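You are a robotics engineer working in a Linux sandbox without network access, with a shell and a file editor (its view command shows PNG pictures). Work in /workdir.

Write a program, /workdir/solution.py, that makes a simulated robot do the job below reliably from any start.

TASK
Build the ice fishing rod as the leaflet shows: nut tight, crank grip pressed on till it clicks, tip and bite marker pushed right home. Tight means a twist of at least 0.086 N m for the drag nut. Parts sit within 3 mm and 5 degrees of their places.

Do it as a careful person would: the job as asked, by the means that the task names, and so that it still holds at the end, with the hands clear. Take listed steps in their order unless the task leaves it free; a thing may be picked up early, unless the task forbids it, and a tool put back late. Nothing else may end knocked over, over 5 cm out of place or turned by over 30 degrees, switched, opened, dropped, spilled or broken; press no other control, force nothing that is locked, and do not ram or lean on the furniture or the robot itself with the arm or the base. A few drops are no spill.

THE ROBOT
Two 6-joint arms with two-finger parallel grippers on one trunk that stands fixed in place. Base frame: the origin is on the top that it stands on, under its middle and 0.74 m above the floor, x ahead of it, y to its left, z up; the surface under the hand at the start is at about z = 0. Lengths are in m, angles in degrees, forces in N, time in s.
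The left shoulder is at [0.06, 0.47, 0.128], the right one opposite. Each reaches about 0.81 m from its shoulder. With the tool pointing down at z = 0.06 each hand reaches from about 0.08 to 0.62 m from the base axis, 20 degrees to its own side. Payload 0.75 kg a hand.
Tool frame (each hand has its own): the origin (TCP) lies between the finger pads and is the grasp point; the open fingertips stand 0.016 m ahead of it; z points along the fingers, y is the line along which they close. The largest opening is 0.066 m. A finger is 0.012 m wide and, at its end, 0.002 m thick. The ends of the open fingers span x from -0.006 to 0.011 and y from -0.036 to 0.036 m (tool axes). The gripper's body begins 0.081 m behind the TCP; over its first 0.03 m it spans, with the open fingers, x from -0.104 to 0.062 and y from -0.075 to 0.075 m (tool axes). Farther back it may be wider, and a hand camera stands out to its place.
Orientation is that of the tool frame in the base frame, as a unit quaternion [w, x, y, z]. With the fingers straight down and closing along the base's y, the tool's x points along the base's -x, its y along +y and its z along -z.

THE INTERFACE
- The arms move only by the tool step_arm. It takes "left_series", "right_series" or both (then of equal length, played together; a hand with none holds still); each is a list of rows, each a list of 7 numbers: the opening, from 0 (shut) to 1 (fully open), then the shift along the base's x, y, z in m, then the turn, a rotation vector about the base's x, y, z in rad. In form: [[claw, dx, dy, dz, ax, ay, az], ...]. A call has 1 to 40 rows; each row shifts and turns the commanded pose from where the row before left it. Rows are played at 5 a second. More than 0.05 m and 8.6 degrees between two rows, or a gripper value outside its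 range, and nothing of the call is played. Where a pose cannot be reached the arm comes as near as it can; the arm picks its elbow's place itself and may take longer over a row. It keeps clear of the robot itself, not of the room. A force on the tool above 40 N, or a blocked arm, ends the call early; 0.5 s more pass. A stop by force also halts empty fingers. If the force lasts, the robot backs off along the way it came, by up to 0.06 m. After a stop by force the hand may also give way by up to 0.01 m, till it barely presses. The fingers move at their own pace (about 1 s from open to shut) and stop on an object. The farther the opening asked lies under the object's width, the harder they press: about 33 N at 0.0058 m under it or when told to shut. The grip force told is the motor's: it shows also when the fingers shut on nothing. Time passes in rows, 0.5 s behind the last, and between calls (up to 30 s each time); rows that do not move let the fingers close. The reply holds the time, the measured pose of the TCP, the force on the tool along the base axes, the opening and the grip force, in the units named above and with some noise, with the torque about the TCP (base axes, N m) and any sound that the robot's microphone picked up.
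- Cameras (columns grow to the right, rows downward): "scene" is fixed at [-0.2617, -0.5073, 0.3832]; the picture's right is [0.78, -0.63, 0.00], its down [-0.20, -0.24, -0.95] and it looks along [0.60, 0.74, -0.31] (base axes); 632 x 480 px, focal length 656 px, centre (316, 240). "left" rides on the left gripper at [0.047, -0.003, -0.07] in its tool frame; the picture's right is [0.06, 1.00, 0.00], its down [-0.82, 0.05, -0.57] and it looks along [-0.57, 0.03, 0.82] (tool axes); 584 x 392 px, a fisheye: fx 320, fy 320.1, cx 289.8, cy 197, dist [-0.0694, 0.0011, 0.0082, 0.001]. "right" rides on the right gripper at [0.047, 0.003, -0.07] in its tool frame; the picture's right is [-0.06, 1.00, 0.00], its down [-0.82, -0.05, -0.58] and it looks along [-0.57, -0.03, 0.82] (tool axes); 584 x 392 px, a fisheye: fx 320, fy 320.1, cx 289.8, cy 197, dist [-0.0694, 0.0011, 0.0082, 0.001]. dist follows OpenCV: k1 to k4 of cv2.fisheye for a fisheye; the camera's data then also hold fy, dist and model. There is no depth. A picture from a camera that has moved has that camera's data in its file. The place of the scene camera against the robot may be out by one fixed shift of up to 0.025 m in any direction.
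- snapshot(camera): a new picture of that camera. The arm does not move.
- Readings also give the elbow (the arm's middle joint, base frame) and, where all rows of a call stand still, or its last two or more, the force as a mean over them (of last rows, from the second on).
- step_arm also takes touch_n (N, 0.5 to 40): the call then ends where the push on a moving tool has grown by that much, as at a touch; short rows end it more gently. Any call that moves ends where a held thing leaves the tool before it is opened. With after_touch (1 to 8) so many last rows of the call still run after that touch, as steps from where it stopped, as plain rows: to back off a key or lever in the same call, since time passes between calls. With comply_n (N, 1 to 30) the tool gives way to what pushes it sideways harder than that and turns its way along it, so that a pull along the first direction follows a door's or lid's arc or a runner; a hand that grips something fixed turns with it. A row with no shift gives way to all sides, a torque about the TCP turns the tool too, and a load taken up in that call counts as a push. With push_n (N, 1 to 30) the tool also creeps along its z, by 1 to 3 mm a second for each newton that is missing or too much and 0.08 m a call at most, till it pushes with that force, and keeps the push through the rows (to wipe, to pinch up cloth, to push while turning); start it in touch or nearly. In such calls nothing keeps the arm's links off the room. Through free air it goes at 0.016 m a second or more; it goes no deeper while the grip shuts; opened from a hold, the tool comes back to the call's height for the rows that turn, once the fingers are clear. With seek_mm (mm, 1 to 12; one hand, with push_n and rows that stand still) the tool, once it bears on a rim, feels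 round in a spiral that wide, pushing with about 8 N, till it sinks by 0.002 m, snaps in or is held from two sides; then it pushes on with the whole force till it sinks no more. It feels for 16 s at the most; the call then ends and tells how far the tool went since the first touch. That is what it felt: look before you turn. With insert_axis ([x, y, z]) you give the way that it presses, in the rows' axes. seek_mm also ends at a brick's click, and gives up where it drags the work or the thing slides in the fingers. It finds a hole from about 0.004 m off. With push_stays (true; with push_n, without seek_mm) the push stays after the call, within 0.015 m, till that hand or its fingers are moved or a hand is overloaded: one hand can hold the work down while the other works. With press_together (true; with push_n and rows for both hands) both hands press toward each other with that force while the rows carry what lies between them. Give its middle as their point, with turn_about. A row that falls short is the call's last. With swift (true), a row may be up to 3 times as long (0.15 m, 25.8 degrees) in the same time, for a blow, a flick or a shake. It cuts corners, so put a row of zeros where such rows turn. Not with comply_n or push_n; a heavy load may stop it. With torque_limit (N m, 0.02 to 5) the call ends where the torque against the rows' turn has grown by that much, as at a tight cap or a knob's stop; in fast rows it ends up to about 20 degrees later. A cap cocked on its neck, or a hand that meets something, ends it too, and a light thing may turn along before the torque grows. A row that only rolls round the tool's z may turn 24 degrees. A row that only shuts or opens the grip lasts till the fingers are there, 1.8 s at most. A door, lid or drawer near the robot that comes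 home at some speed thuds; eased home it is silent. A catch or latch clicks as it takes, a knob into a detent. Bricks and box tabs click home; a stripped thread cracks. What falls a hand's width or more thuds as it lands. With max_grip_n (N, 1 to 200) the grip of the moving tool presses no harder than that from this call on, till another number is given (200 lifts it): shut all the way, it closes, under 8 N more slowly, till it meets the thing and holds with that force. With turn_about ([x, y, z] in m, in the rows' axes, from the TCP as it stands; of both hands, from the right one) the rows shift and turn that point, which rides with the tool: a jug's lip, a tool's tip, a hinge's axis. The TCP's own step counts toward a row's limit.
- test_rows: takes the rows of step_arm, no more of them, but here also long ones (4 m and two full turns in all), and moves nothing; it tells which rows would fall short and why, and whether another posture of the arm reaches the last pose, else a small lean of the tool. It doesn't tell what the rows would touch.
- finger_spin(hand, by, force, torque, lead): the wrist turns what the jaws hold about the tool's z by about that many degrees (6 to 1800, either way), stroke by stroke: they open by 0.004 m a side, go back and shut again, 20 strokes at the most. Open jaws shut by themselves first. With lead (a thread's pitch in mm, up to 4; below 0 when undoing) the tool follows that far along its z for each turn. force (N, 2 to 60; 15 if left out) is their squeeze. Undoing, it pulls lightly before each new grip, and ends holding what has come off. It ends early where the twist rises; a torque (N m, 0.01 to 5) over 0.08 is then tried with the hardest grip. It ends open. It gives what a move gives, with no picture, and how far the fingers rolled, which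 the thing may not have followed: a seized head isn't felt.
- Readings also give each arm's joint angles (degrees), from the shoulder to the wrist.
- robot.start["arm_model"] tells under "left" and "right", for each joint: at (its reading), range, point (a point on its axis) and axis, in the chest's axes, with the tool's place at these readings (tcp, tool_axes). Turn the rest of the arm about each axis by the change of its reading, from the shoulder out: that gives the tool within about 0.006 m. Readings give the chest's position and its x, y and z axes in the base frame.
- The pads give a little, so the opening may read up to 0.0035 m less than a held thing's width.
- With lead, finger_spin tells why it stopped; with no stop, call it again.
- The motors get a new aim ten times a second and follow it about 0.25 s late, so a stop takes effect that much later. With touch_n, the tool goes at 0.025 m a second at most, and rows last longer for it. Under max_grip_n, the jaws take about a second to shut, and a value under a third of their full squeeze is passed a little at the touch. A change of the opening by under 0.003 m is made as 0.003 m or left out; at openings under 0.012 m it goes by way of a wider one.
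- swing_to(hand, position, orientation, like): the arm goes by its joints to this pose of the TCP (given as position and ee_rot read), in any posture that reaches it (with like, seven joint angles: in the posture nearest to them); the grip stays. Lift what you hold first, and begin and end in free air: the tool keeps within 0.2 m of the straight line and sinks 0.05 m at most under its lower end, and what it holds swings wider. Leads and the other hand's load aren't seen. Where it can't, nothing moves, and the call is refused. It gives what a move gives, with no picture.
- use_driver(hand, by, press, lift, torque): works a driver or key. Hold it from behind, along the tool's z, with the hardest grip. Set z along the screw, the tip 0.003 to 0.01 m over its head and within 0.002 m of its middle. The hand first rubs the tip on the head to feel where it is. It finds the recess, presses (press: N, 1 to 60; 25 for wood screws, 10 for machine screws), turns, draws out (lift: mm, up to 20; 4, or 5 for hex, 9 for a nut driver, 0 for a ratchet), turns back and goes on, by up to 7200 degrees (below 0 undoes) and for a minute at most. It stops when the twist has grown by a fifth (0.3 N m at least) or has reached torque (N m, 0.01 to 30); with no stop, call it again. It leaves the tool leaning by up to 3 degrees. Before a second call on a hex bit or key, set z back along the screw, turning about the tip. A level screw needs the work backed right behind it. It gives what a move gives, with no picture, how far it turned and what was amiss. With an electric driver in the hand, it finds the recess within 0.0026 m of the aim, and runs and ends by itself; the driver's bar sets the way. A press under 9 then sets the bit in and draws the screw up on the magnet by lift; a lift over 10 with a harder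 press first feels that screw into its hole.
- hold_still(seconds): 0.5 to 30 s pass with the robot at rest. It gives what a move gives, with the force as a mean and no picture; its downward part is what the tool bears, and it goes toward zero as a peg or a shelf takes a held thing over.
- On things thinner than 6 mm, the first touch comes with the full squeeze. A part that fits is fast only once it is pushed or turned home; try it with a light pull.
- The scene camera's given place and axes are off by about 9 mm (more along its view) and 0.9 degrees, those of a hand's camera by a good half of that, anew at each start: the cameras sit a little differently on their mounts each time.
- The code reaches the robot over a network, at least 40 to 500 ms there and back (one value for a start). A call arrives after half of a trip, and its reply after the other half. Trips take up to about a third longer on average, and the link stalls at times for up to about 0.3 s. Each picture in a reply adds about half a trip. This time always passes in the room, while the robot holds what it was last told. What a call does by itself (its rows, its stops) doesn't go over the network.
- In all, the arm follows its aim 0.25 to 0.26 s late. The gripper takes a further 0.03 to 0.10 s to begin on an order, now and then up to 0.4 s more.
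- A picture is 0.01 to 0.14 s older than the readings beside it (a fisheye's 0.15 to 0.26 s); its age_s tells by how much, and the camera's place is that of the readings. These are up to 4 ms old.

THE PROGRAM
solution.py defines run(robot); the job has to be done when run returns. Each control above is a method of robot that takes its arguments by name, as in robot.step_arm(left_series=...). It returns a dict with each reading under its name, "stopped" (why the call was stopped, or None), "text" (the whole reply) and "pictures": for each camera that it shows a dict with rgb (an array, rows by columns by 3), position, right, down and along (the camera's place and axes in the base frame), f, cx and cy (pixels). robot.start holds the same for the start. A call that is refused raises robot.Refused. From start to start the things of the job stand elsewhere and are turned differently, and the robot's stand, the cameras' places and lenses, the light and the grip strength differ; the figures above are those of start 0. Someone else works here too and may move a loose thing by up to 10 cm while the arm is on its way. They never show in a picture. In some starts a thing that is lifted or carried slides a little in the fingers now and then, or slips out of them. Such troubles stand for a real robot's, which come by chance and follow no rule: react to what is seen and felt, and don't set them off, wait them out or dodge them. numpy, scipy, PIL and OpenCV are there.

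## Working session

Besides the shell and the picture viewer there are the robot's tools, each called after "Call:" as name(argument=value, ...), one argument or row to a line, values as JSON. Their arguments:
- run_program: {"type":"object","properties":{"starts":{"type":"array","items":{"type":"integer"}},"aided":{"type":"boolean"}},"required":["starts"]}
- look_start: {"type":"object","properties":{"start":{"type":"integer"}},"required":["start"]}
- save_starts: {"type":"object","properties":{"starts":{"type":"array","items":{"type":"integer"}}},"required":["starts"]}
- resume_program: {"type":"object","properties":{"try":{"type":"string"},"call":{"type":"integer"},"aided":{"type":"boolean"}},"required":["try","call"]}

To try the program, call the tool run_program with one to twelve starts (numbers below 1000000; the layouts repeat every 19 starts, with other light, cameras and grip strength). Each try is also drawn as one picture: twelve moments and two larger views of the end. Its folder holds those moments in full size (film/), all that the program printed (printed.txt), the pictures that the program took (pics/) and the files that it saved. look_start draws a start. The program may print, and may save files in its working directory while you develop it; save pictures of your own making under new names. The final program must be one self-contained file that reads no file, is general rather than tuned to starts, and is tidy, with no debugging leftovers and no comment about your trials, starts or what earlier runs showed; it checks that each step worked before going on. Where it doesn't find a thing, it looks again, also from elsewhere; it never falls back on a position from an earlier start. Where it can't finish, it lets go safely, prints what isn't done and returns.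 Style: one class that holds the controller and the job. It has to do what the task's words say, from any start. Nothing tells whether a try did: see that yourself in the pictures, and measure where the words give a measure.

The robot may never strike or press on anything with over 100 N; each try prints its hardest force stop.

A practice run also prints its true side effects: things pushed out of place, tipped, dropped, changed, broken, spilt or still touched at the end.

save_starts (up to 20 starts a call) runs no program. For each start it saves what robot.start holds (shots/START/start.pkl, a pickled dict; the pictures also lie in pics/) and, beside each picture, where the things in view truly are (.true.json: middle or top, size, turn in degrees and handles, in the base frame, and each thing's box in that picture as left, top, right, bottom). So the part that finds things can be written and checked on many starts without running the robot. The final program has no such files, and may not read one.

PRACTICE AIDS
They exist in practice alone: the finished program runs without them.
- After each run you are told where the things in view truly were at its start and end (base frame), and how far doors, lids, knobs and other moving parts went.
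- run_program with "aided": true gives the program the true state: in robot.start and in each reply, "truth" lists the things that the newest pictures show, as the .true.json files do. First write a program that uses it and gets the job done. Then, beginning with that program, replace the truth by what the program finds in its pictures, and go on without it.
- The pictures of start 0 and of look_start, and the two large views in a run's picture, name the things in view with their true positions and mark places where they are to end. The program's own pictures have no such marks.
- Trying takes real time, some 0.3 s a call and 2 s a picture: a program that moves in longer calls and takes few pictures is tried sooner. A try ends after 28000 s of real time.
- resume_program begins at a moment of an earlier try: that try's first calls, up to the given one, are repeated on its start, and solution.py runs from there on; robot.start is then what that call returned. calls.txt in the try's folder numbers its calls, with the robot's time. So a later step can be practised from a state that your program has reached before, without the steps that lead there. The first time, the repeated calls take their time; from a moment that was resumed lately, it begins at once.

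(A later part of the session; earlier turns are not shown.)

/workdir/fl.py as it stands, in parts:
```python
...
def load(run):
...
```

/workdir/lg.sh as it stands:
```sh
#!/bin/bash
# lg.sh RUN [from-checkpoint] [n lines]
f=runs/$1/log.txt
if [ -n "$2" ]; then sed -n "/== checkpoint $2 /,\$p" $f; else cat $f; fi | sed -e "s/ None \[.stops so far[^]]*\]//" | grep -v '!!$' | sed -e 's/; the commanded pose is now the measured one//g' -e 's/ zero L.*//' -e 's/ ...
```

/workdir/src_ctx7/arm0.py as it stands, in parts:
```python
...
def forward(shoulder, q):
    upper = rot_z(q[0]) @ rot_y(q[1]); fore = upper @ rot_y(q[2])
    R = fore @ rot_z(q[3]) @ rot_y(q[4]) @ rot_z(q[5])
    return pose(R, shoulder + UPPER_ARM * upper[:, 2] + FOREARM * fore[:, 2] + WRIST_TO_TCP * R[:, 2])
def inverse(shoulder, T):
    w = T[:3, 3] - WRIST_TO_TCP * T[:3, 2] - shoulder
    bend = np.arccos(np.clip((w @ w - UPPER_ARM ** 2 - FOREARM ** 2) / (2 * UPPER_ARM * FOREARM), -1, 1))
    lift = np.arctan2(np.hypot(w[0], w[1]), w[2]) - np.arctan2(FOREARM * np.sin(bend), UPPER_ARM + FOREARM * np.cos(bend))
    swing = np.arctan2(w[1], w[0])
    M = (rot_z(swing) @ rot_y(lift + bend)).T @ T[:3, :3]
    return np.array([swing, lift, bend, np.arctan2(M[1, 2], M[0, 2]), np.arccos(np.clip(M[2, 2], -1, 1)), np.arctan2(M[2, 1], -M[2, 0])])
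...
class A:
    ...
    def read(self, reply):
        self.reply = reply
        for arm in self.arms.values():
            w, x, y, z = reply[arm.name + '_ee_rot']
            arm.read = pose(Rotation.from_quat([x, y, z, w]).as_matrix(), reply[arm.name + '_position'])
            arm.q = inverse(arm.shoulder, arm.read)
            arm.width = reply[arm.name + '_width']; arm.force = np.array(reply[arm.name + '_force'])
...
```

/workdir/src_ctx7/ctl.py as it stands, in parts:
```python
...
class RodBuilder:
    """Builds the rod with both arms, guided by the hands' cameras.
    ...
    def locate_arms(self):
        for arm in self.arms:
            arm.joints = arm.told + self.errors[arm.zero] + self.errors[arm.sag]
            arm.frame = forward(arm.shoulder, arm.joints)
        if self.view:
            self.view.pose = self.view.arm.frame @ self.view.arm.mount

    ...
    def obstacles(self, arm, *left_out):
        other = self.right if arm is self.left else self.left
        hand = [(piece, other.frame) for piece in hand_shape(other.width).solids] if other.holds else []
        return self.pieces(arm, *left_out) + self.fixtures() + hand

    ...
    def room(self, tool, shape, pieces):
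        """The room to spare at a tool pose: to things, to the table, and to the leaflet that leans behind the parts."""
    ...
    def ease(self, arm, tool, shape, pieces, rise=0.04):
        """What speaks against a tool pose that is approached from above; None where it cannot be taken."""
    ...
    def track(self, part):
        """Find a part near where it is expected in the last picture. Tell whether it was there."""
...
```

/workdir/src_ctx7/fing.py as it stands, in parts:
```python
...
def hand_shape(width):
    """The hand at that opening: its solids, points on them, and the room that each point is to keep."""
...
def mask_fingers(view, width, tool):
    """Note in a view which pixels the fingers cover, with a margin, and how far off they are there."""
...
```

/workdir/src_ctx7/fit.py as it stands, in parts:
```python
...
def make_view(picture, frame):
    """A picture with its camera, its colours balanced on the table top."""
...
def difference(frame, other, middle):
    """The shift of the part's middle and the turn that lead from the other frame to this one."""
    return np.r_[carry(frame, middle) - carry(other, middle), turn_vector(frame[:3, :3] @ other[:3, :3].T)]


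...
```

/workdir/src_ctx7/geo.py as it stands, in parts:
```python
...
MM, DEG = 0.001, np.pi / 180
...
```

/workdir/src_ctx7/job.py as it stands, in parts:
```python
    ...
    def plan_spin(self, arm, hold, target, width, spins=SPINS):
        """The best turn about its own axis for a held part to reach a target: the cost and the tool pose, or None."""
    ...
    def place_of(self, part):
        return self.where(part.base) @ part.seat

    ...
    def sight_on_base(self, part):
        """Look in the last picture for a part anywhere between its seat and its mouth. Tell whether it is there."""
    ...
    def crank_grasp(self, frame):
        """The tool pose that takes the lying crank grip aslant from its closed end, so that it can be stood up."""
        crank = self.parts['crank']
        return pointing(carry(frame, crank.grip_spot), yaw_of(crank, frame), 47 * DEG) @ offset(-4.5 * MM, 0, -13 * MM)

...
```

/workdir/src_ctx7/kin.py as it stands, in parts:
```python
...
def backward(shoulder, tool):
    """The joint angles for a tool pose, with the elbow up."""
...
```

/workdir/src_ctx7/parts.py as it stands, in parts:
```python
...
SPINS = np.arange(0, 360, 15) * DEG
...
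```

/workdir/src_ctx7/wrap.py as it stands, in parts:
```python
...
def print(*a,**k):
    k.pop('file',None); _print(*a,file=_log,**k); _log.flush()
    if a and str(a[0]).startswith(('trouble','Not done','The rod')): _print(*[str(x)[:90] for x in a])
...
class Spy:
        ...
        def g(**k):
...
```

```bash
cd /workdir && ./lg.sh 032_start13 spool 30 170 | tail -22; ./lg.sh 032_start13 nut 34 150;  ./lg.sh 032_start17 nut 36 200
```

```text
 [162] p30 track brass ok 0.75/0.74 s0 err [-1.6 -0.1 0.4] in hand [ 3.3 0. 13.1] axis [ -1.4 -0.2 -57.3]
 [162] p30 track handle ok 0.81/0.66 s1 err [-1.5 0.7 0. ] yaw -0.2
 [170] p31 track brass ok 0.63/0.75 s10 err [-1.5 1.2 -0.9] in hand [ 2.8 0. 13.6] axis [ -2. -0.2 -57.3]
 [170] p31 track handle ok 0.82/0.61 s1 err [-1.5 1.3 0. ] yaw -0.2
 feed brass washer left -0.6 at [-0.3 0.1 1.6] [0.8, -3.7, 10.3]
 [182] jaws left 26 -> 25.5 force 0.1
 [185] p32 track handle ok 0.84/0.58 s1 err [-1.5 1.6 0. ] yaw 0.3
trouble: the brass washer is not seen on the spindle
== checkpoint r185 call 185 t 255.9
 [192] p33 track handle ok 0.84/0.52 s0 err [-0.9 1.1 0. ] yaw -0.1
 [196] p34 track handle ok 0.69/0.85 s0 err [-0.9 0.7 0. ] yaw -0.0
 [196] p34 track brass ok 0.88/1.00 s0 err [-0.9 0.3 0.8] on handle [ 0.4 0.4 25.8] axis [-0.2 0.7 57.3] TRUE z [0.025, 0.027] tilt 0
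 TRUE brass ([0.203, -0.004, 0.026], [0.025, 0.027], 'yaw', 32.0, 'tilt', 0)
== checkpoint brass call 196 t 267.6
 [200] p35 track nut ok 0.89/1.00 s1 err [-1.1 0.4 1.2]
 [203] p36 track nut ok 0.85/1.00 s0 err [-1.1 0.4 1.3]
 [207] p37 track nut ok 0.78/1.00 s0 err [-1. 0.2 1.2]
 before grip nut [-0.6 0.5 15.9]
 [210] jaws left 0 -> 23.7 force 33.1
 [213] p38 track nut ok 0.86/0.78 s0 err [-1.3 -0.2 0.5] in hand [-0.7 0. 17.7] axis [ 0.6 -0.2 -57.3]
 [217] p39 track nut ok 0.86/0.78 s0 err [-1.4 0.6 0.5] in hand [-0.8 0. 17.7] axis [ 1. -0. -57.3]
 [217] p39 track handle ok 0.88/0.42 s0 err [-1.1 0.8 -0. ] yaw -0.1
== checkpoint nut call 359 t 580.8
 [364] p53 track handle ok 0.63/0.72 s0 err [-1.2 1.6 0. ] yaw -0.6
 [364] p53 track spool ok 0.99/1.00 s3 err [-0.5 2.5 0.1] on handle [ 0. 0.1 11.1] axis [ 0.5 0.2 57.3] TRUE z [0.011, 0.035] tilt 0
 [368] p54 track crank ok 0.88/1.00 s5 err [-1. 1.2 -0.9]
 [371] p55 track crank FAIL 0.21/1.00 s0 err [ -9. -96.8 -0.9]
 [374] p56 track crank FAIL 0.18/1.00 s0 err [ -9. -96.8 -0.9]
 [374] p56 track crank ok 0.76/1.00 s0 err [-1.1 -1.2 2.4]
 [374] p56 search crank ok 0.76/1.00 s0 err [-1.1 -1.2 2.4]
 [377] p57 track crank ok 0.85/1.00 s3 err [-0.6 1.1 -0.5]
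 [380] p58 track crank ok 0.84/1.00 s1 err [-1.2 0.5 0.6]
 [384] p59 track crank ok 0.83/1.00 s2 err [-1.6 0.1 1.4]
 before grip crank [ 3.1 0.2 13.3]
 [386] jaws left 0 -> 11.4 force 33.1
 [389] p60 track crank ok 0.60/0.57 s0 err [-2.5 0.6 1.1] in hand [ 3.3 -0.1 12.6] axis [-57. 0.7 5.5]
 [393] jaws left 19 -> 19.5 force 0.1
 [396] p61 track crank ok 0.83/1.00 s4 err [ 1. -1.4 -1.2]
trouble: no grasp for the crank grip is within reach
== checkpoint r396 call 396 t 635.6
 [403] p62 track handle ok 0.81/0.71 s0 err [-1.3 0.9 0. ] yaw -0.4
 [407] p63 track spool ok 0.97/1.00 s0 err [-0.3 1.3 0.2] on handle [ 0. 0. 11.1] axis [ 0.6 0.6 57.3] TRUE z [0.011, 0.035] tilt 0
 [411] p64 track spool ok 0.98/0.90 s0 err [-0. 1.2 0.2] on handle [ 0. 0. 11.1] axis [ 0.6 0.7 57.3] TRUE z [0.011, 0.035] tilt 0
 [416] p65 track handle ok 0.73/0.81 s1 err [-1.1 0.8 0. ] yaw -0.4
 [416] p65 track spool ok 0.98/1.00 s1 err [-0.3 1.5 0.1] on handle [ 0.2 -0.1 11.1] axis [ 0.7 0.6 57.3] TRUE z [0.011, 0.035] tilt 0
 [419] p66 track crank ok 0.79/1.00 s4 err [ 0.1 -0.9 -3.7]
 [422] p67 track crank ok 0.78/1.00 s4 err [-0.4 -0.9 -3.5]
 [426] p68 track crank ok 0.71/1.00 s0 err [ 0. -1. -3.6]
 before grip crank [ 3.3 -0.8 14.4]
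 [432] jaws right 0 -> 11.4 force 32.9
 [435] p69 track crank ok 0.67/0.60 s5 err [ 1.7 -1.8 -5.3] in hand [ 0.9 -0. 15.2] axis [57.3 -0.4 -1.3]
 [439] jaws right 19 -> 19.2 force 0.0
 [442] p70 track crank ok 0.77/1.00 s4 err [-2.7 2.9 -2. ]
 [445] p71 track crank ok 0.81/1.00 s8 err [-2.8 3.2 -3.1]
 [449] p72 track crank ok 0.58/1.00 s0 err [-2.9 4.6 -3.3]
 [452] p73 track crank ok 0.94/1.00 s5 err [-2.4 3.4 -2.7]
== checkpoint nut call 388 t 609.2
 [393] p51 track handle ok 0.80/0.86 s0 err [ 2. 0. -0.] yaw -0.5
 [393] p51 track spool ok 0.98/1.00 s0 err [ 2.1 -0.8 -0.3] on handle [-0.2 0.5 10.8] axis [ 0.4 -0.1 57.3] TRUE z [0.011, 0.036] tilt 0
 [396] p52 track crank FAIL 0.49/1.00 s0 err [ 40. -471.4 3.9]
 [403] p54 track handle ok 0.86/0.51 s0 err [ 1.9 0.1 -0. ] yaw -0.5
 [403] p54 track crank ok 0.78/1.00 s10 err [ 6.8 1.5 -0.5]
 [403] p54 search crank ok 0.78/1.00 s10 err [ 6.8 1.5 -0.5]
 [406] p55 track crank ok 0.79/1.00 s8 err [5.2 0.2 0. ]
 [409] p56 track crank ok 0.84/1.00 s0 err [4.2 0.1 1.7]
 [412] p57 track crank ok 0.79/1.00 s9 err [3.9 0.2 1.1]
 [416] p58 track crank ok 0.74/1.00 s0 err [ 3.5 -0. 1.7]
 [422] p59 track crank ok 0.72/1.00 s0 err [3.4 0. 1.8]
 before grip crank [ 3.2 0. 13.8]
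 [426] jaws left 0 -> 11.5 force 27.8
 [429] p60 track crank FAIL 0.41/0.61 s0 err [ 4.4 -0.9 2. ] in hand [ 5.2 0. 14. ] axis [-56.6 -1.4 -8.8]
 [433] jaws left 20 -> 19.9 force 1.3
 [436] p61 track crank ok 0.80/1.00 s2 err [ 3.4 -0.3 -1. ]
 [440] p62 track crank ok 0.80/1.00 s1 err [ 2.7 0.1 -2.1]
 [443] p63 track crank ok 0.87/1.00 s0 err [ 2.8 0. -2.2]
 [444] step_arm !! None ["right hand out of reach, approached as far as the arm can: row 11 (row 11: the arm would meet the robot's body; short by 0.003 m and 5.0 degrees)"]
trouble: the right hand cannot reach where it is to go
== checkpoint r444 call 444 t 718.8
 [451] p64 track handle ok 0.87/0.68 s0 err [ 2. 0.2 -0. ] yaw -0.6
 [455] p65 track spool ok 0.93/1.00 s1 err [ 2.2 -0.6 -0.2] on handle [-0.1 0.6 10.8] axis [ 0.4 -0.7 57.3] TRUE z [0.011, 0.036] tilt 0
 [459] p66 track spool ok 0.98/0.90 s0 err [ 2.7 -0.9 -0.2] on handle [-0.1 0.6 10.8] axis [ 0.4 -0.7 57.3] TRUE z [0.011, 0.036] tilt 0
 [464] p67 track handle ok 0.80/0.80 s1 err [ 2.3 -0. -0. ] yaw -0.5
 [464] p67 track spool ok 0.98/1.00 s0 err [ 2.4 -0.9 -0.3] on handle [-0.1 0.6 10.7] axis [ 0.4 -0.7 57.3] TRUE z [0.011, 0.036] tilt 0
 [467] p68 track crank ok 0.85/1.00 s0 err [ 2.9 0.1 -2.3]
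 [470] p69 track crank ok 0.89/1.00 s0 err [ 2.8 0. -1.7]
 [477] p70 track crank ok 0.87/1.00 s0 err [ 2.7 0. -1.3]
 before grip crank [ 2.3 -0.8 14. ]
 [485] jaws right 0 -> 11.5 force 27.7
 [488] p71 track crank ok 0.67/0.64 s0 err [ 3.3 -0.6 -1.1] in hand [ 2.2 -0.1 13.8] axis [57.3 1.1 -0.9]
 [492] jaws right 20 -> 19.6 force 0.0
 [495] p72 track crank ok 0.93/1.00 s1 err [ 2.3 -0.7 -1.4]
 [498] p73 track crank ok 0.84/1.00 s0 err [ 2.2 -0.5 -1.9]
```

```bash
cd /workdir && cat sh.py | head -40; python sh.py 032_start14 82 -s 584 -b 0,0,584,392 && cp /tmp/a.png /tmp/b1.png && python sh.py 032_start13 32 61 -s 584 -b 0,0,584,392 && cp /tmp/a.png /tmp/b2.png && python sh.py 032_start17 63 -s 584 -b 0,0,584,392 && python -c "
import cv2,numpy as np
a=[cv2.imread(f)[90:495] for f in ('/tmp/b1.png','/tmp/b2.png','/tmp/a.png')]
print([x.shape for x in a])
cv2.imwrite('/tmp/a.png',np.vstack([np.hstack([a[0][:,:584],a[2][:,:584]]),a[1][:,:1168]]))"
```

```text
# sh.py run n1 n2 ... [-b x0,y0,x1,y1] [-r raw] : montage of dev pictures with marks
from dev import *
args=sys.argv[1:]; run=args.pop(0); box=None; raw=False; size=440; cols=4
if '-b' in args: i=args.index('-b'); box=np.array(eval(args[i+1]),float).reshape(2,2); del args[i:i+2]
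if '-s' in args: i=args.index('-s'); size=int(args[i+1]); del args[i:i+2]
if '-c' in args: i=args.index('-c'); cols=int(args[i+1]); del args[i:i+2]
if '-r' in args: args.remove('-r'); raw=True
from types import SimpleNamespace as R
ims=[]
for n in args:
    rr=run
    if ':' in n: rr,n=n.split(':'); rr=glob.glob('runs/'+run[:3]+'_start'+rr)[0][5:]
    s=pickle.load(open(f'runs/{rr}/p{int(n):03d}.pkl','rb'))
    res=[] if raw else [R(marks=R(pixels=p),support=w) for k,p,w in s['marks']]
    ims.append(overlay(s['pic'],res,size,f"{rr[9:]} p{n} {s['arm']} {s['holds'] or ''}",box=box if box is not None else [[130,10],[450,330]],pad=0))
tiles(ims,'/tmp/a.png',min(cols,len(ims)))
[(405, 584, 3), (405, 1168, 3), (405, 584, 3)]
```

View /tmp/a.png

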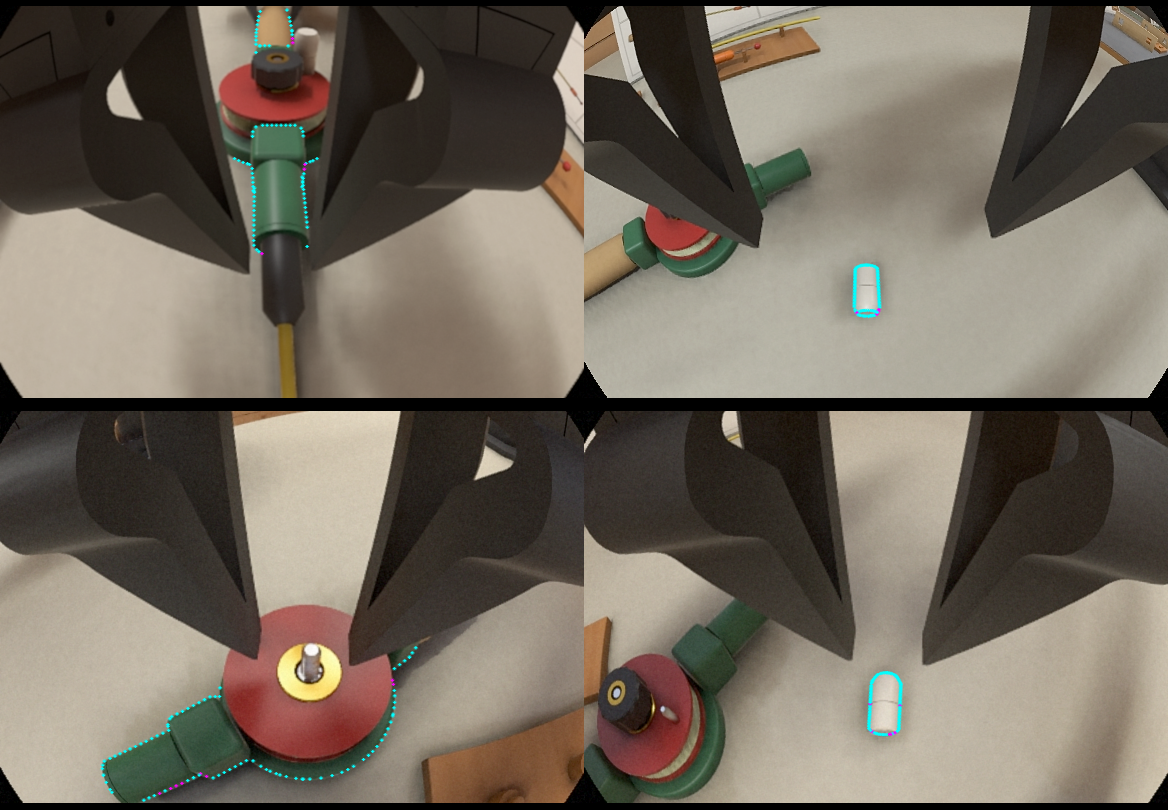

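```bash
cd /workdir && cat > rp.py <<'EOF'
# replay helper: state(run,tag,picture) -> builder with view
import pickle,sys,numpy as np
src=''.join(open(f'/workdir/src/{n}.py').read() for n in 'geo eng pal fit fing kin parts ctl job'.split())
exec(src)
np.set_printoptions(suppress=True,linewidth=200,precision=2)
def state(run,tag,n):
    s=RodBuilder.__new__(RodBuilder); vars(s).update(pickle.load(open(f'/workdir/runs/{run}/state_{tag}.pkl','rb')))
    p=pickle.load(open(f'/workdir/runs/{run}/p{n:03d}.pkl','rb')); arm=getattr(s,p['arm']); arm.told=p['told']; arm.width=p['width']; s.view=None; s.locate_arms()
    s.view=v=make_view(p['pic'],arm.frame@arm.mount); v.arm=arm; mask_fingers(v,arm.width,arm.frame); s.shot=p
    return s
EOF
cat > /tmp/t.py <<'EOF'
import rp; from rp import *
_f=rp.fit
def f(view,part,frame,prior,*a,**k):
    r=_f(view,part,frame,prior,*a,**k); print('   fit',round(r.score,2),round(getattr(r,'seen',0),2),difference(frame,prior,part.middle)[:3]/MM,difference(r.frame,prior,part.middle)[:3]/MM); return r
rp.fit=f
s=state('032_start13','r185',32); b=s.parts['brass']; print(s.parts['spool'].frame[:3,3]/MM,b.frame[:3,3]/MM); print(s.track(b))
s=state('032_start14','r568',82); b=s.parts['tip']; s.track(s.handle); print(b.frame[:3,3]/MM); print(s.sight_on_base(b))
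EOF
PYTHONPATH=. python /tmp/t.py; cat src/eng.py | sed -n 75,140p; cat src/pal.py
```

```text
def to_level(view, pixels, height):
    """Where the pixels' rays meet the level plane at that height."""
    rays, eye = to_rays(view, pixels), view.pose[:3, 3]
    return eye + rays * ((height - eye[2]) / np.minimum(rays[..., 2], -0.05))[..., None]


def sample(image, pixels):
    pixels = pixels.astype(np.float32)
    return cv2.remap(image, pixels[..., 0], pixels[..., 1], cv2.INTER_LINEAR, borderMode=cv2.BORDER_REPLICATE)


def first_hit(eye, rays, pieces):
    """For each ray, the number of the first of the (solid, frame) pieces that it meets, or -1, and how far."""
    which, depth = np.full(len(rays), -1), np.full(len(rays), np.inf)
    for number, (piece, frame) in enumerate(pieces):
        start, ways = carry(inverse(frame), eye), rays @ frame[:3, :3]
        toward = piece.middle - start
        near = np.flatnonzero(toward @ toward - np.maximum(ways @ toward, 0) ** 2 < piece.radius ** 2)
        slope = ways[near] @ piece.planes[:, :3].T
        meet = -(piece.planes[:, :3] @ start + piece.planes[:, 3]) / np.where(slope == 0, 1e-12, slope)
        enter = np.where(slope < 0, meet, 0).max(1)
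        hit = (enter < np.where(slope >= 0, meet, np.inf).min(1)) & (enter < depth[near])
        which[near[hit]], depth[near[hit]] = number, enter[hit]
    return which, depth


def outline(view, solids, frame, others=(), count=260):
    """Points on the visible colour borders of a part, with their outward normals in the picture."""
    eye = view.pose[:3, 3]
    local_eye = carry(inverse(frame), eye)
    starts, ends, owners = [], [], []
    for number, piece in enumerate(solids):
        if piece.colour:
            front = piece.planes[:, :3] @ local_eye + piece.planes[:, 3] > 0
            edges = piece.edges[front[piece.faces[:, 0]] != front[piece.faces[:, 1]]]
            starts.append(piece.points[edges[:, 0]])
            ends.append(piece.points[edges[:, 1]])
            owners.append(np.full(len(edges), number))
    starts, ends, owners = np.vstack(starts), np.vstack(ends), np.concatenate(owners)
    lengths = np.linalg.norm(unit(starts - local_eye) - unit(ends - local_eye), axis=1) * view.focal[0]
    total = np.cumsum(lengths)
    spacing = max(total[-1] / count, 1.5)
    along = np.arange(spacing / 2, total[-1], spacing)
    edge = np.searchsorted(total, along)
    share = ((total[edge] - along) / lengths[edge])[:, None]
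    points, owner = ends[edge] + share * (starts[edge] - ends[edge]), owners[edge]
    out = unit(np.cross(starts[edge] - local_eye, ends[edge] - local_eye))
    middles = np.array([piece.middle for piece in solids])[owner]
    out *= np.sign(np.sum(out * (points - middles), 1))[:, None]
    pixels = to_pixels(view, carry(frame, points))
    tangent = unit(to_pixels(view, carry(frame, points + 1e-5 * unit(ends[edge] - starts[edge]))) - pixels)
    normals = tangent[:, ::-1] * (1, -1)
    normals *= np.sign(np.sum(normals * (to_pixels(view, carry(frame, points + 1e-5 * out)) - pixels), 1))[:, None]
    pieces = [(piece, frame) for piece in solids] + list(others)
    colours = np.array([piece.colour or '' for piece, _ in pieces] + ['open'])
    inner, _ = first_hit(eye, to_rays(view, pixels - 1.5 * normals), pieces)
    outer, behind = first_hit(eye, to_rays(view, pixels + 1.5 * normals), pieces)
    distance = np.linalg.norm(points - local_eye, axis=1)
    keep = (colours[inner] == colours[owner]) & (inner < len(solids)) & (colours[outer] != colours[owner])
    keep &= (behind > distance - MM) & (colours[outer] != '')
    wanted = colours[owner[keep]]
    keep &= sample(view.depth, pixels[None])[0] > np.where(colours[owner] == 'black', 8.9, distance + MM)
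    return Record(points=points[keep], pixels=pixels[keep], normals=normals[keep], owner=owner[keep],
                  inside=colours[owner[keep]], outside=colours[outer[keep]], wanted=wanted)
CONTRAST = np.array([[0.33, 1.0, 0.0], [0.34, -1.0, -1.0], [0.33, 0.0, 1.0]])
FAINT = 0.015
SHADING = np.array([0.0, -0.18, 0.16])
PALETTE = {  # usual tone and its spread
    'green': ((-0.85, -0.44, -0.21), (0.55, 0.14, 0.08)),
    'red': ((-0.7, 0.92, 0.0), (0.6, 0.24, 0.09)),
    'black': ((-1.45, 0.1, 0.02), (0.36, 0.15, 0.11)),
    'cork': ((-0.4, 0.2, -0.29), (0.45, 0.045, 0.06)),
    'brass': ((-0.9, 0.29, -0.88), (0.55, 0.075, 0.15)),
    'yellow': ((-0.3, 0.1, -0.8), (0.5, 0.065, 0.18)),
    'orange': ((-0.65, 0.66, -0.78), (0.5, 0.1, 0.18)),
    'white': ((-0.1, 0.04, -0.02), (0.65, 0.06, 0.06)),
}Traceback (most recent call last):
  File "/tmp/t.py", line 1, in <module>
    import rp; from rp import *
    ^^^^^^^^^
  File "/workdir/rp.py", line 4, in <module>
    exec(src)
    ~~~~^^^^^
  File "<string>", line 3, in <module>
ModuleNotFoundError: No module named 'cv2'
```

```bash
cd /workdir && cp /tmp/t.py t1.py && python t1.py
```

```text
[-0.21  0.39 10.92] [ 0.   0.  24.4]
   fit 0.0 0 [-0.18 -1.15 -0.27] [-0.93  0.08 -3.08]
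   fit 0.0 0 [-0.18 -1.15 -0.27] [-0.85 -0.18 -2.84]
   fit 0.0 0 [0. 0. 0.] [-1.04  0.24 -3.27]
   fit 0.0 0 [ 0.24 -1.44 -0.51] [-1.19  0.3  -3.93]
   fit 0.0 0 [ 0.24 -1.44 -0.51] [-1.02 -0.02 -3.39]
False
   fit 0.85 0.7 [0.02 0.66 0.83] [-0.05 -0.36  0.43]
   fit 0.85 0.7 [0.02 0.66 0.83] [-0.06 -0.35  0.43]
   fit 0.86 0.7 [0. 0. 0.] [-0.07 -0.32  0.3 ]
[53.3  0.  13.6]
   fit 0.92 0.34 [-0.23  0.28  0.06] [-0.06  1.17 -0.62]
   fit 0.92 0.34 [-0.23  0.28  0.06] [-0.06  1.16 -0.59]
   fit 0.92 0.34 [0. 0. 0.] [-0.05  1.17 -0.61]
   fit 0.57 0.34 [-0.12  1.3   0.33] [ 0.01  1.23 -0.67]
   fit 0.57 0.34 [-0.12  1.3   0.33] [ 0.01  1.3  -0.58]
   fit 0.54 0.33 [0. 0. 0.] [-0.06  0.23 -0.53]
   fit 0.93 0.34 [0.02 7.79 2.32] [ 0.58  9.61 -1.59]
   fit 0.92 0.32 [0.02 7.79 2.32] [ 0.58  9.62 -1.57]
   fit 0.35 0.35 [0.08 0.77 0.2 ] [ 0.07  1.45 -0.19]
   fit 0.29 0.35 [0.08 0.77 0.2 ] [-0.02  0.26  0.03]
   fit 0.35 0.35 [0. 0. 0.] [ 0.08  1.6  -0.13]
   fit 0.62 0.35 [ 0.26 10.1   3.03] [ 0.72 11.4  -0.96]
   fit 0.61 0.33 [ 0.26 10.1   3.03] [ 0.64  9.9  -0.93]
   fit 0.33 0.33 [-2.09 -0.55 -0.28] [-2.55 -0.05  0.07]
   fit 0.33 0.33 [-2.09 -0.55 -0.28] [-2.55 -0.07  0.04]
   fit 0.12 0.35 [0. 0. 0.] [-0.25  2.15 -0.13]
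   fit 0.32 0.35 [-2.41 -0.54 -0.29] [-2.73 -0.38  1.71]
   fit 0.3 0.35 [-2.41 -0.54 -0.29] [-2.67  0.02  1.15]
False
```

```bash
cd /workdir && cat src/fing.py; cat fl.py | head -20; cat > t1.py <<'EOF'
from rp import *
import pickle,glob,re
def moves(run):
    f=open(f'runs/{run}/moves.pkl','rb'); out=[]
    while 1:
        try: out.append(pickle.load(f))
        except EOFError: return out
for d in sorted(glob.glob('runs/0[23]*_start*')):
    try: t=open(d+'/log.txt').read()
    except: continue
    for m in re.finditer(r'\[(\d+)\] step_arm.*(meet[^;]*;[^)]*)',t):
        try: mv=[x for x in moves(d[5:]) if x['n']==int(m.group(1))][0]
        except Exception: continue
        sh=np.array([.06,.47 if mv['arm']=='left' else -.47,.128]); T=forward(sh,mv['told'])
        print(d,m.group(1),m.group(2),mv['arm'],'tcp',T[:3,3]*1e3,'wrist',(T[:3,3]-.2*T[:3,2])*1e3,'x',T[:3,0],mv['told']/DEG)
EOF
python t1.py
```

```text
# ---------------------------------------------------------------- the hands

OPENING = 0.066


def finger_solids(width, colour=None):
    """Both fingers at that opening in the tool frame: the tapered ends, then the knuckles."""
    end = [(x, y, 16) for x in (-1.2, 8.7) for y in (0, 1.6)] + [(x, y, -14) for x in (-12.1, 14.4) for y in (3, 15.6)]
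    knuckle = [(x, y, -14) for x in (-12, 15) for y in (3, 16)] + [(x, y, -34) for x in (-19, 24) for y in (5, 44)]
    knuckle += [(x, y, -62) for x in (-26, 30) for y in (7, 52)]
    return [solid(shade, (np.array(points) + (0, width / 2 / MM, 0)) * (1, side, 1) * MM)
            for points, shade in ((end, colour), (knuckle, None)) for side in (-1, 1)]


def hand_shape(width):
    """The hand at that opening: its solids, points on them, and the room that each point is to keep."""
    fingers = finger_solids(width)
    body = [block(None, (-38, -75, -115), (38, 75, -81)), block(None, (25, -22, -110), (62, 22, -64)),
            block(None, (-108, -28, -160), (-20, 28, -88)), block(None, (-45, -45, -230), (45, 45, -115))]
    groups = [(skin(fingers[:2], 0.005), MM), (skin(fingers[2:]), 4 * MM), (skin(body, 0.016), 8 * MM)]
    return Record(solids=fingers + body, points=np.vstack([points for points, _ in groups]),
                  margins=np.concatenate([np.full(len(points), margin) for points, margin in groups]))


def pointing(position, yaw, lean=0.0, side=0.0):
    """A tool pose with the fingers down and the camera toward the yaw; a positive lean dips the camera's side."""
    return pose(rot_z(yaw) @ np.diag([1.0, -1.0, -1.0]) @ rot_x(side) @ rot_y(-lean), position)


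def mask_fingers(view, width, tool):
    """Note in a view which pixels the fingers cover, with a margin, and how far off they are there."""
    rows, columns = view.free.shape
    grid = np.stack(np.meshgrid(np.arange(0.5, columns, 2), np.arange(0.5, rows, 2)), -1)
    pieces = [(piece, tool) for piece in finger_solids(width)]
    _, depth = first_hit(view.pose[:3, 3], to_rays(view, grid.reshape(-1, 2)), pieces)
    depth = cv2.resize(np.minimum(depth, 9).reshape(grid.shape[:2]), (columns, rows), interpolation=cv2.INTER_NEAREST)
    view.depth = (cv2.erode(depth, np.ones((7, 7), np.uint8)) * view.free).astype(np.float32)
    view.free = (view.depth > 1).astype(np.float32)
import pickle,sys,glob,numpy as np
for f in ('geo','eng','pal','fit','kin'): exec(open(f'src/{f}.py').read())
np.set_printoptions(suppress=True,precision=2,linewidth=200)
def load(run):
    f=open(f'runs/{run}/moves.pkl','rb'); M=[]
    try:
        while 1: M.append(pickle.load(f))
    except EOFError: pass
    for m in M:
        sh=np.array([0.06,0.47 if m['arm']=='left' else -0.47,0.128]); T=forward(sh,m['told'])
        m['tau']=m['w']@jacobian(sh,m['told'],T[:3,3]); m['p']=T[:3,3]
    return M
if __name__=='__main__':
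  for m in load(sys.argv[1]):
    if int(sys.argv[2])<=m['n']<=int(sys.argv[3]):
        print(m['n'],m['arm'][0],'dq',(m['told']-m['before'])/DEG,'lead-play',(m['lead']-m['play'][:,0])/DEG,'tau/K',m['tau']/STIFFNESS/DEG)
runs/029_start3 472 meet the robot's body; short by 0.014 m and 0.0 degrees left tcp [146.5 -27.4 101.4] wrist [ 67.95  -8.64 284.37] x [ 0.91 -0.09  0.4 ] [-89.03  38.52  67.59  24.68  69.49  89.31]
runs/029_start4 393 meet the robot's body; short by 0.014 m and 0.0 degrees right tcp [145.2  23.7 101.7] wrist [ 64.17  12.86 284.23] x [0.88 0.24 0.41] [ 89.49  39.34  66.24 -25.11  72.49 -97.94]
runs/029_start4 429 meet the robot's body; short by 0.009 m and 0.0 degrees right tcp [144.6   5.3  98.6] wrist [ 66.72 -19.91 281.08] x [0.88 0.24 0.41] [ 89.13  33.38  76.63 -25.5   64.14 -96.29]
runs/032_start17 444 meet the robot's body; short by 0.003 m and 5.0 degrees right tcp [105.1 -58.5 101. ] wrist [ -4.31  12.22 252.75] x [-0.69  0.31 -0.65] [ 97.58  41.97  68.09 -30.02  97.86 127.33]
```

```bash
cd /workdir && cat > t1.py <<'EOF'
from rp import *
for n in (60,61,62,63,68):
    p=pickle.load(open(f'runs/032_start17/p{n:03d}.pkl','rb')); T=p['tool']; F=p['frames']['crank']
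    print(n,p['arm'],'tcp',T[:3,3]*1e3,'z',T[:3,2],'x',T[:3,0],'crank',F[:3,3]*1e3,F[:3,2],p['truth'].get('crank grip'))
s=state('032_start17','r444',63); c=s.parts['crank']; g=s.crank_grasp(c.frame); print(g[:3,3],g[:3,2],g[:3,3]-.2*g[:3,2], s.ease(s.right,g,hand_shape(.027),s.obstacles(s.right,c)),backward(s.right.shoulder,g)/DEG)
for run,tag,n in (('032_start13','r396',61),('032_start14','r389',None)):
    if n is None: n=max(int(x) for x,c in __import__('re').findall(r'p(\d+) track()',open(f'runs/{run}/log.txt').read().split('checkpoint '+tag)[0]))
    s=state(run,tag,n); c=s.parts['crank']; g=s.crank_grasp(c.frame); print(run,c.frame[:3,3]*1e3,c.frame[:3,2],s.shot['truth'].get('crank grip'))
    for a in s.arms: print('  ',a.name,s.ease(a,g,hand_shape(.027),s.obstacles(a,c)),s.room(g,hand_shape(.027),s.obstacles(a,c)),backward(a.shoulder,g)/DEG,s.plan_spin(a,inverse(g)@c.frame,s.place_of(c),c.width+6*MM,SPINS[::2]) is not None)
EOF
python t1.py
```

```text
60 left tcp [388.52 292.55  54.93] z [ 0.01  0.2  -0.98] x [ 1.   -0.04  0.  ] crank [407.74 294.68  39.09] [-0.99  0.03  0.15] {'name': 'crank grip', 'centre': [0.391, 0.296, 0.039], 'size': [0.013, 0.013, 0.025], 'yaw': 78.0, 'tilt': 90, 'foot_top_z': [0.033, 0.046]}
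61 left tcp [159.29 -74.78  65.54] z [-0.24 -0.1  -0.97] x [-0.86  0.49  0.16] crank [122.17 -71.91  10.5 ] [ 0.87 -0.49  0.  ] {'name': 'crank grip', 'centre': [0.13, -0.08, 0.006], 'size': [0.013, 0.013, 0.025], 'yaw': -115.0, 'tilt': 88, 'foot_top_z': [-0.003, 0.015]}
62 right tcp [141.25 -85.45  94.36] z [-0.02 -0.02 -1.  ] x [ 0.87 -0.49 -0.01] crank [122.51 -74.2    5.29] [ 0.87 -0.49 -0.02] {'name': 'crank grip', 'centre': [0.13, -0.08, 0.006], 'size': [0.013, 0.013, 0.025], 'yaw': -115.0, 'tilt': 88, 'foot_top_z': [-0.003, 0.015]}
63 right tcp [126.03 -76.65 101.92] z [-0.   -0.05 -1.  ] x [-0.88  0.48 -0.02] crank [143.57 -86.02   3.49] [-0.87  0.49  0.03] {'name': 'crank grip', 'centre': [0.13, -0.08, 0.006], 'size': [0.013, 0.013, 0.025], 'yaw': -115.0, 'tilt': 88, 'foot_top_z': [-0.003, 0.015]}
68 right tcp [132.09 -77.55 111.05] z [ 0.02  0.   -1.  ] x [-0.88  0.48 -0.02] crank [143.67 -86.08   3.45] [-0.87  0.5   0.03] {'name': 'crank grip', 'centre': [0.13, -0.08, 0.006], 'size': [0.013, 0.013, 0.025], 'yaw': -115.0, 'tilt': 88, 'foot_top_z': [-0.003, 0.015]}
[ 0.13 -0.08  0.02] [ 0.63 -0.36 -0.68] [-0.   -0.    0.15] 2.061362003874604 [ 97.41  48.57  77.92 -35.66  87.14 140.14]
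032_start13 [137.15 -92.2    3.31] [-0.49  0.86  0.12] {'name': 'crank grip', 'centre': [0.13, -0.08, 0.006], 'size': [0.013, 0.013, 0.025], 'yaw': -155.0, 'tilt': 88, 'foot_top_z': [-0.003, 0.015]}
   left None -0.04838693305441446 [ -90.75   40.79   92.62   80.48   22.1  -101.62] True
   right None -0.04838693305441446 [ 90.6   57.2   60.68 -21.55 104.22 153.64] True
032_start14 [133.95  93.2    5.08] [-0.51 -0.86  0.03] {'name': 'crank grip', 'centre': [0.126, 0.086, 0.006], 'size': [0.013, 0.013, 0.025], 'yaw': 143.0, 'tilt': 88, 'foot_top_z': [-0.003, 0.015]}
   left None -0.04681409644275838 [ -91.2    56.78   61.43   21.67  103.85 -153.58] True
   right None -0.04681409644275838 [ 91.49  41.04  92.04 -79.1   23.28 101.28] True
```

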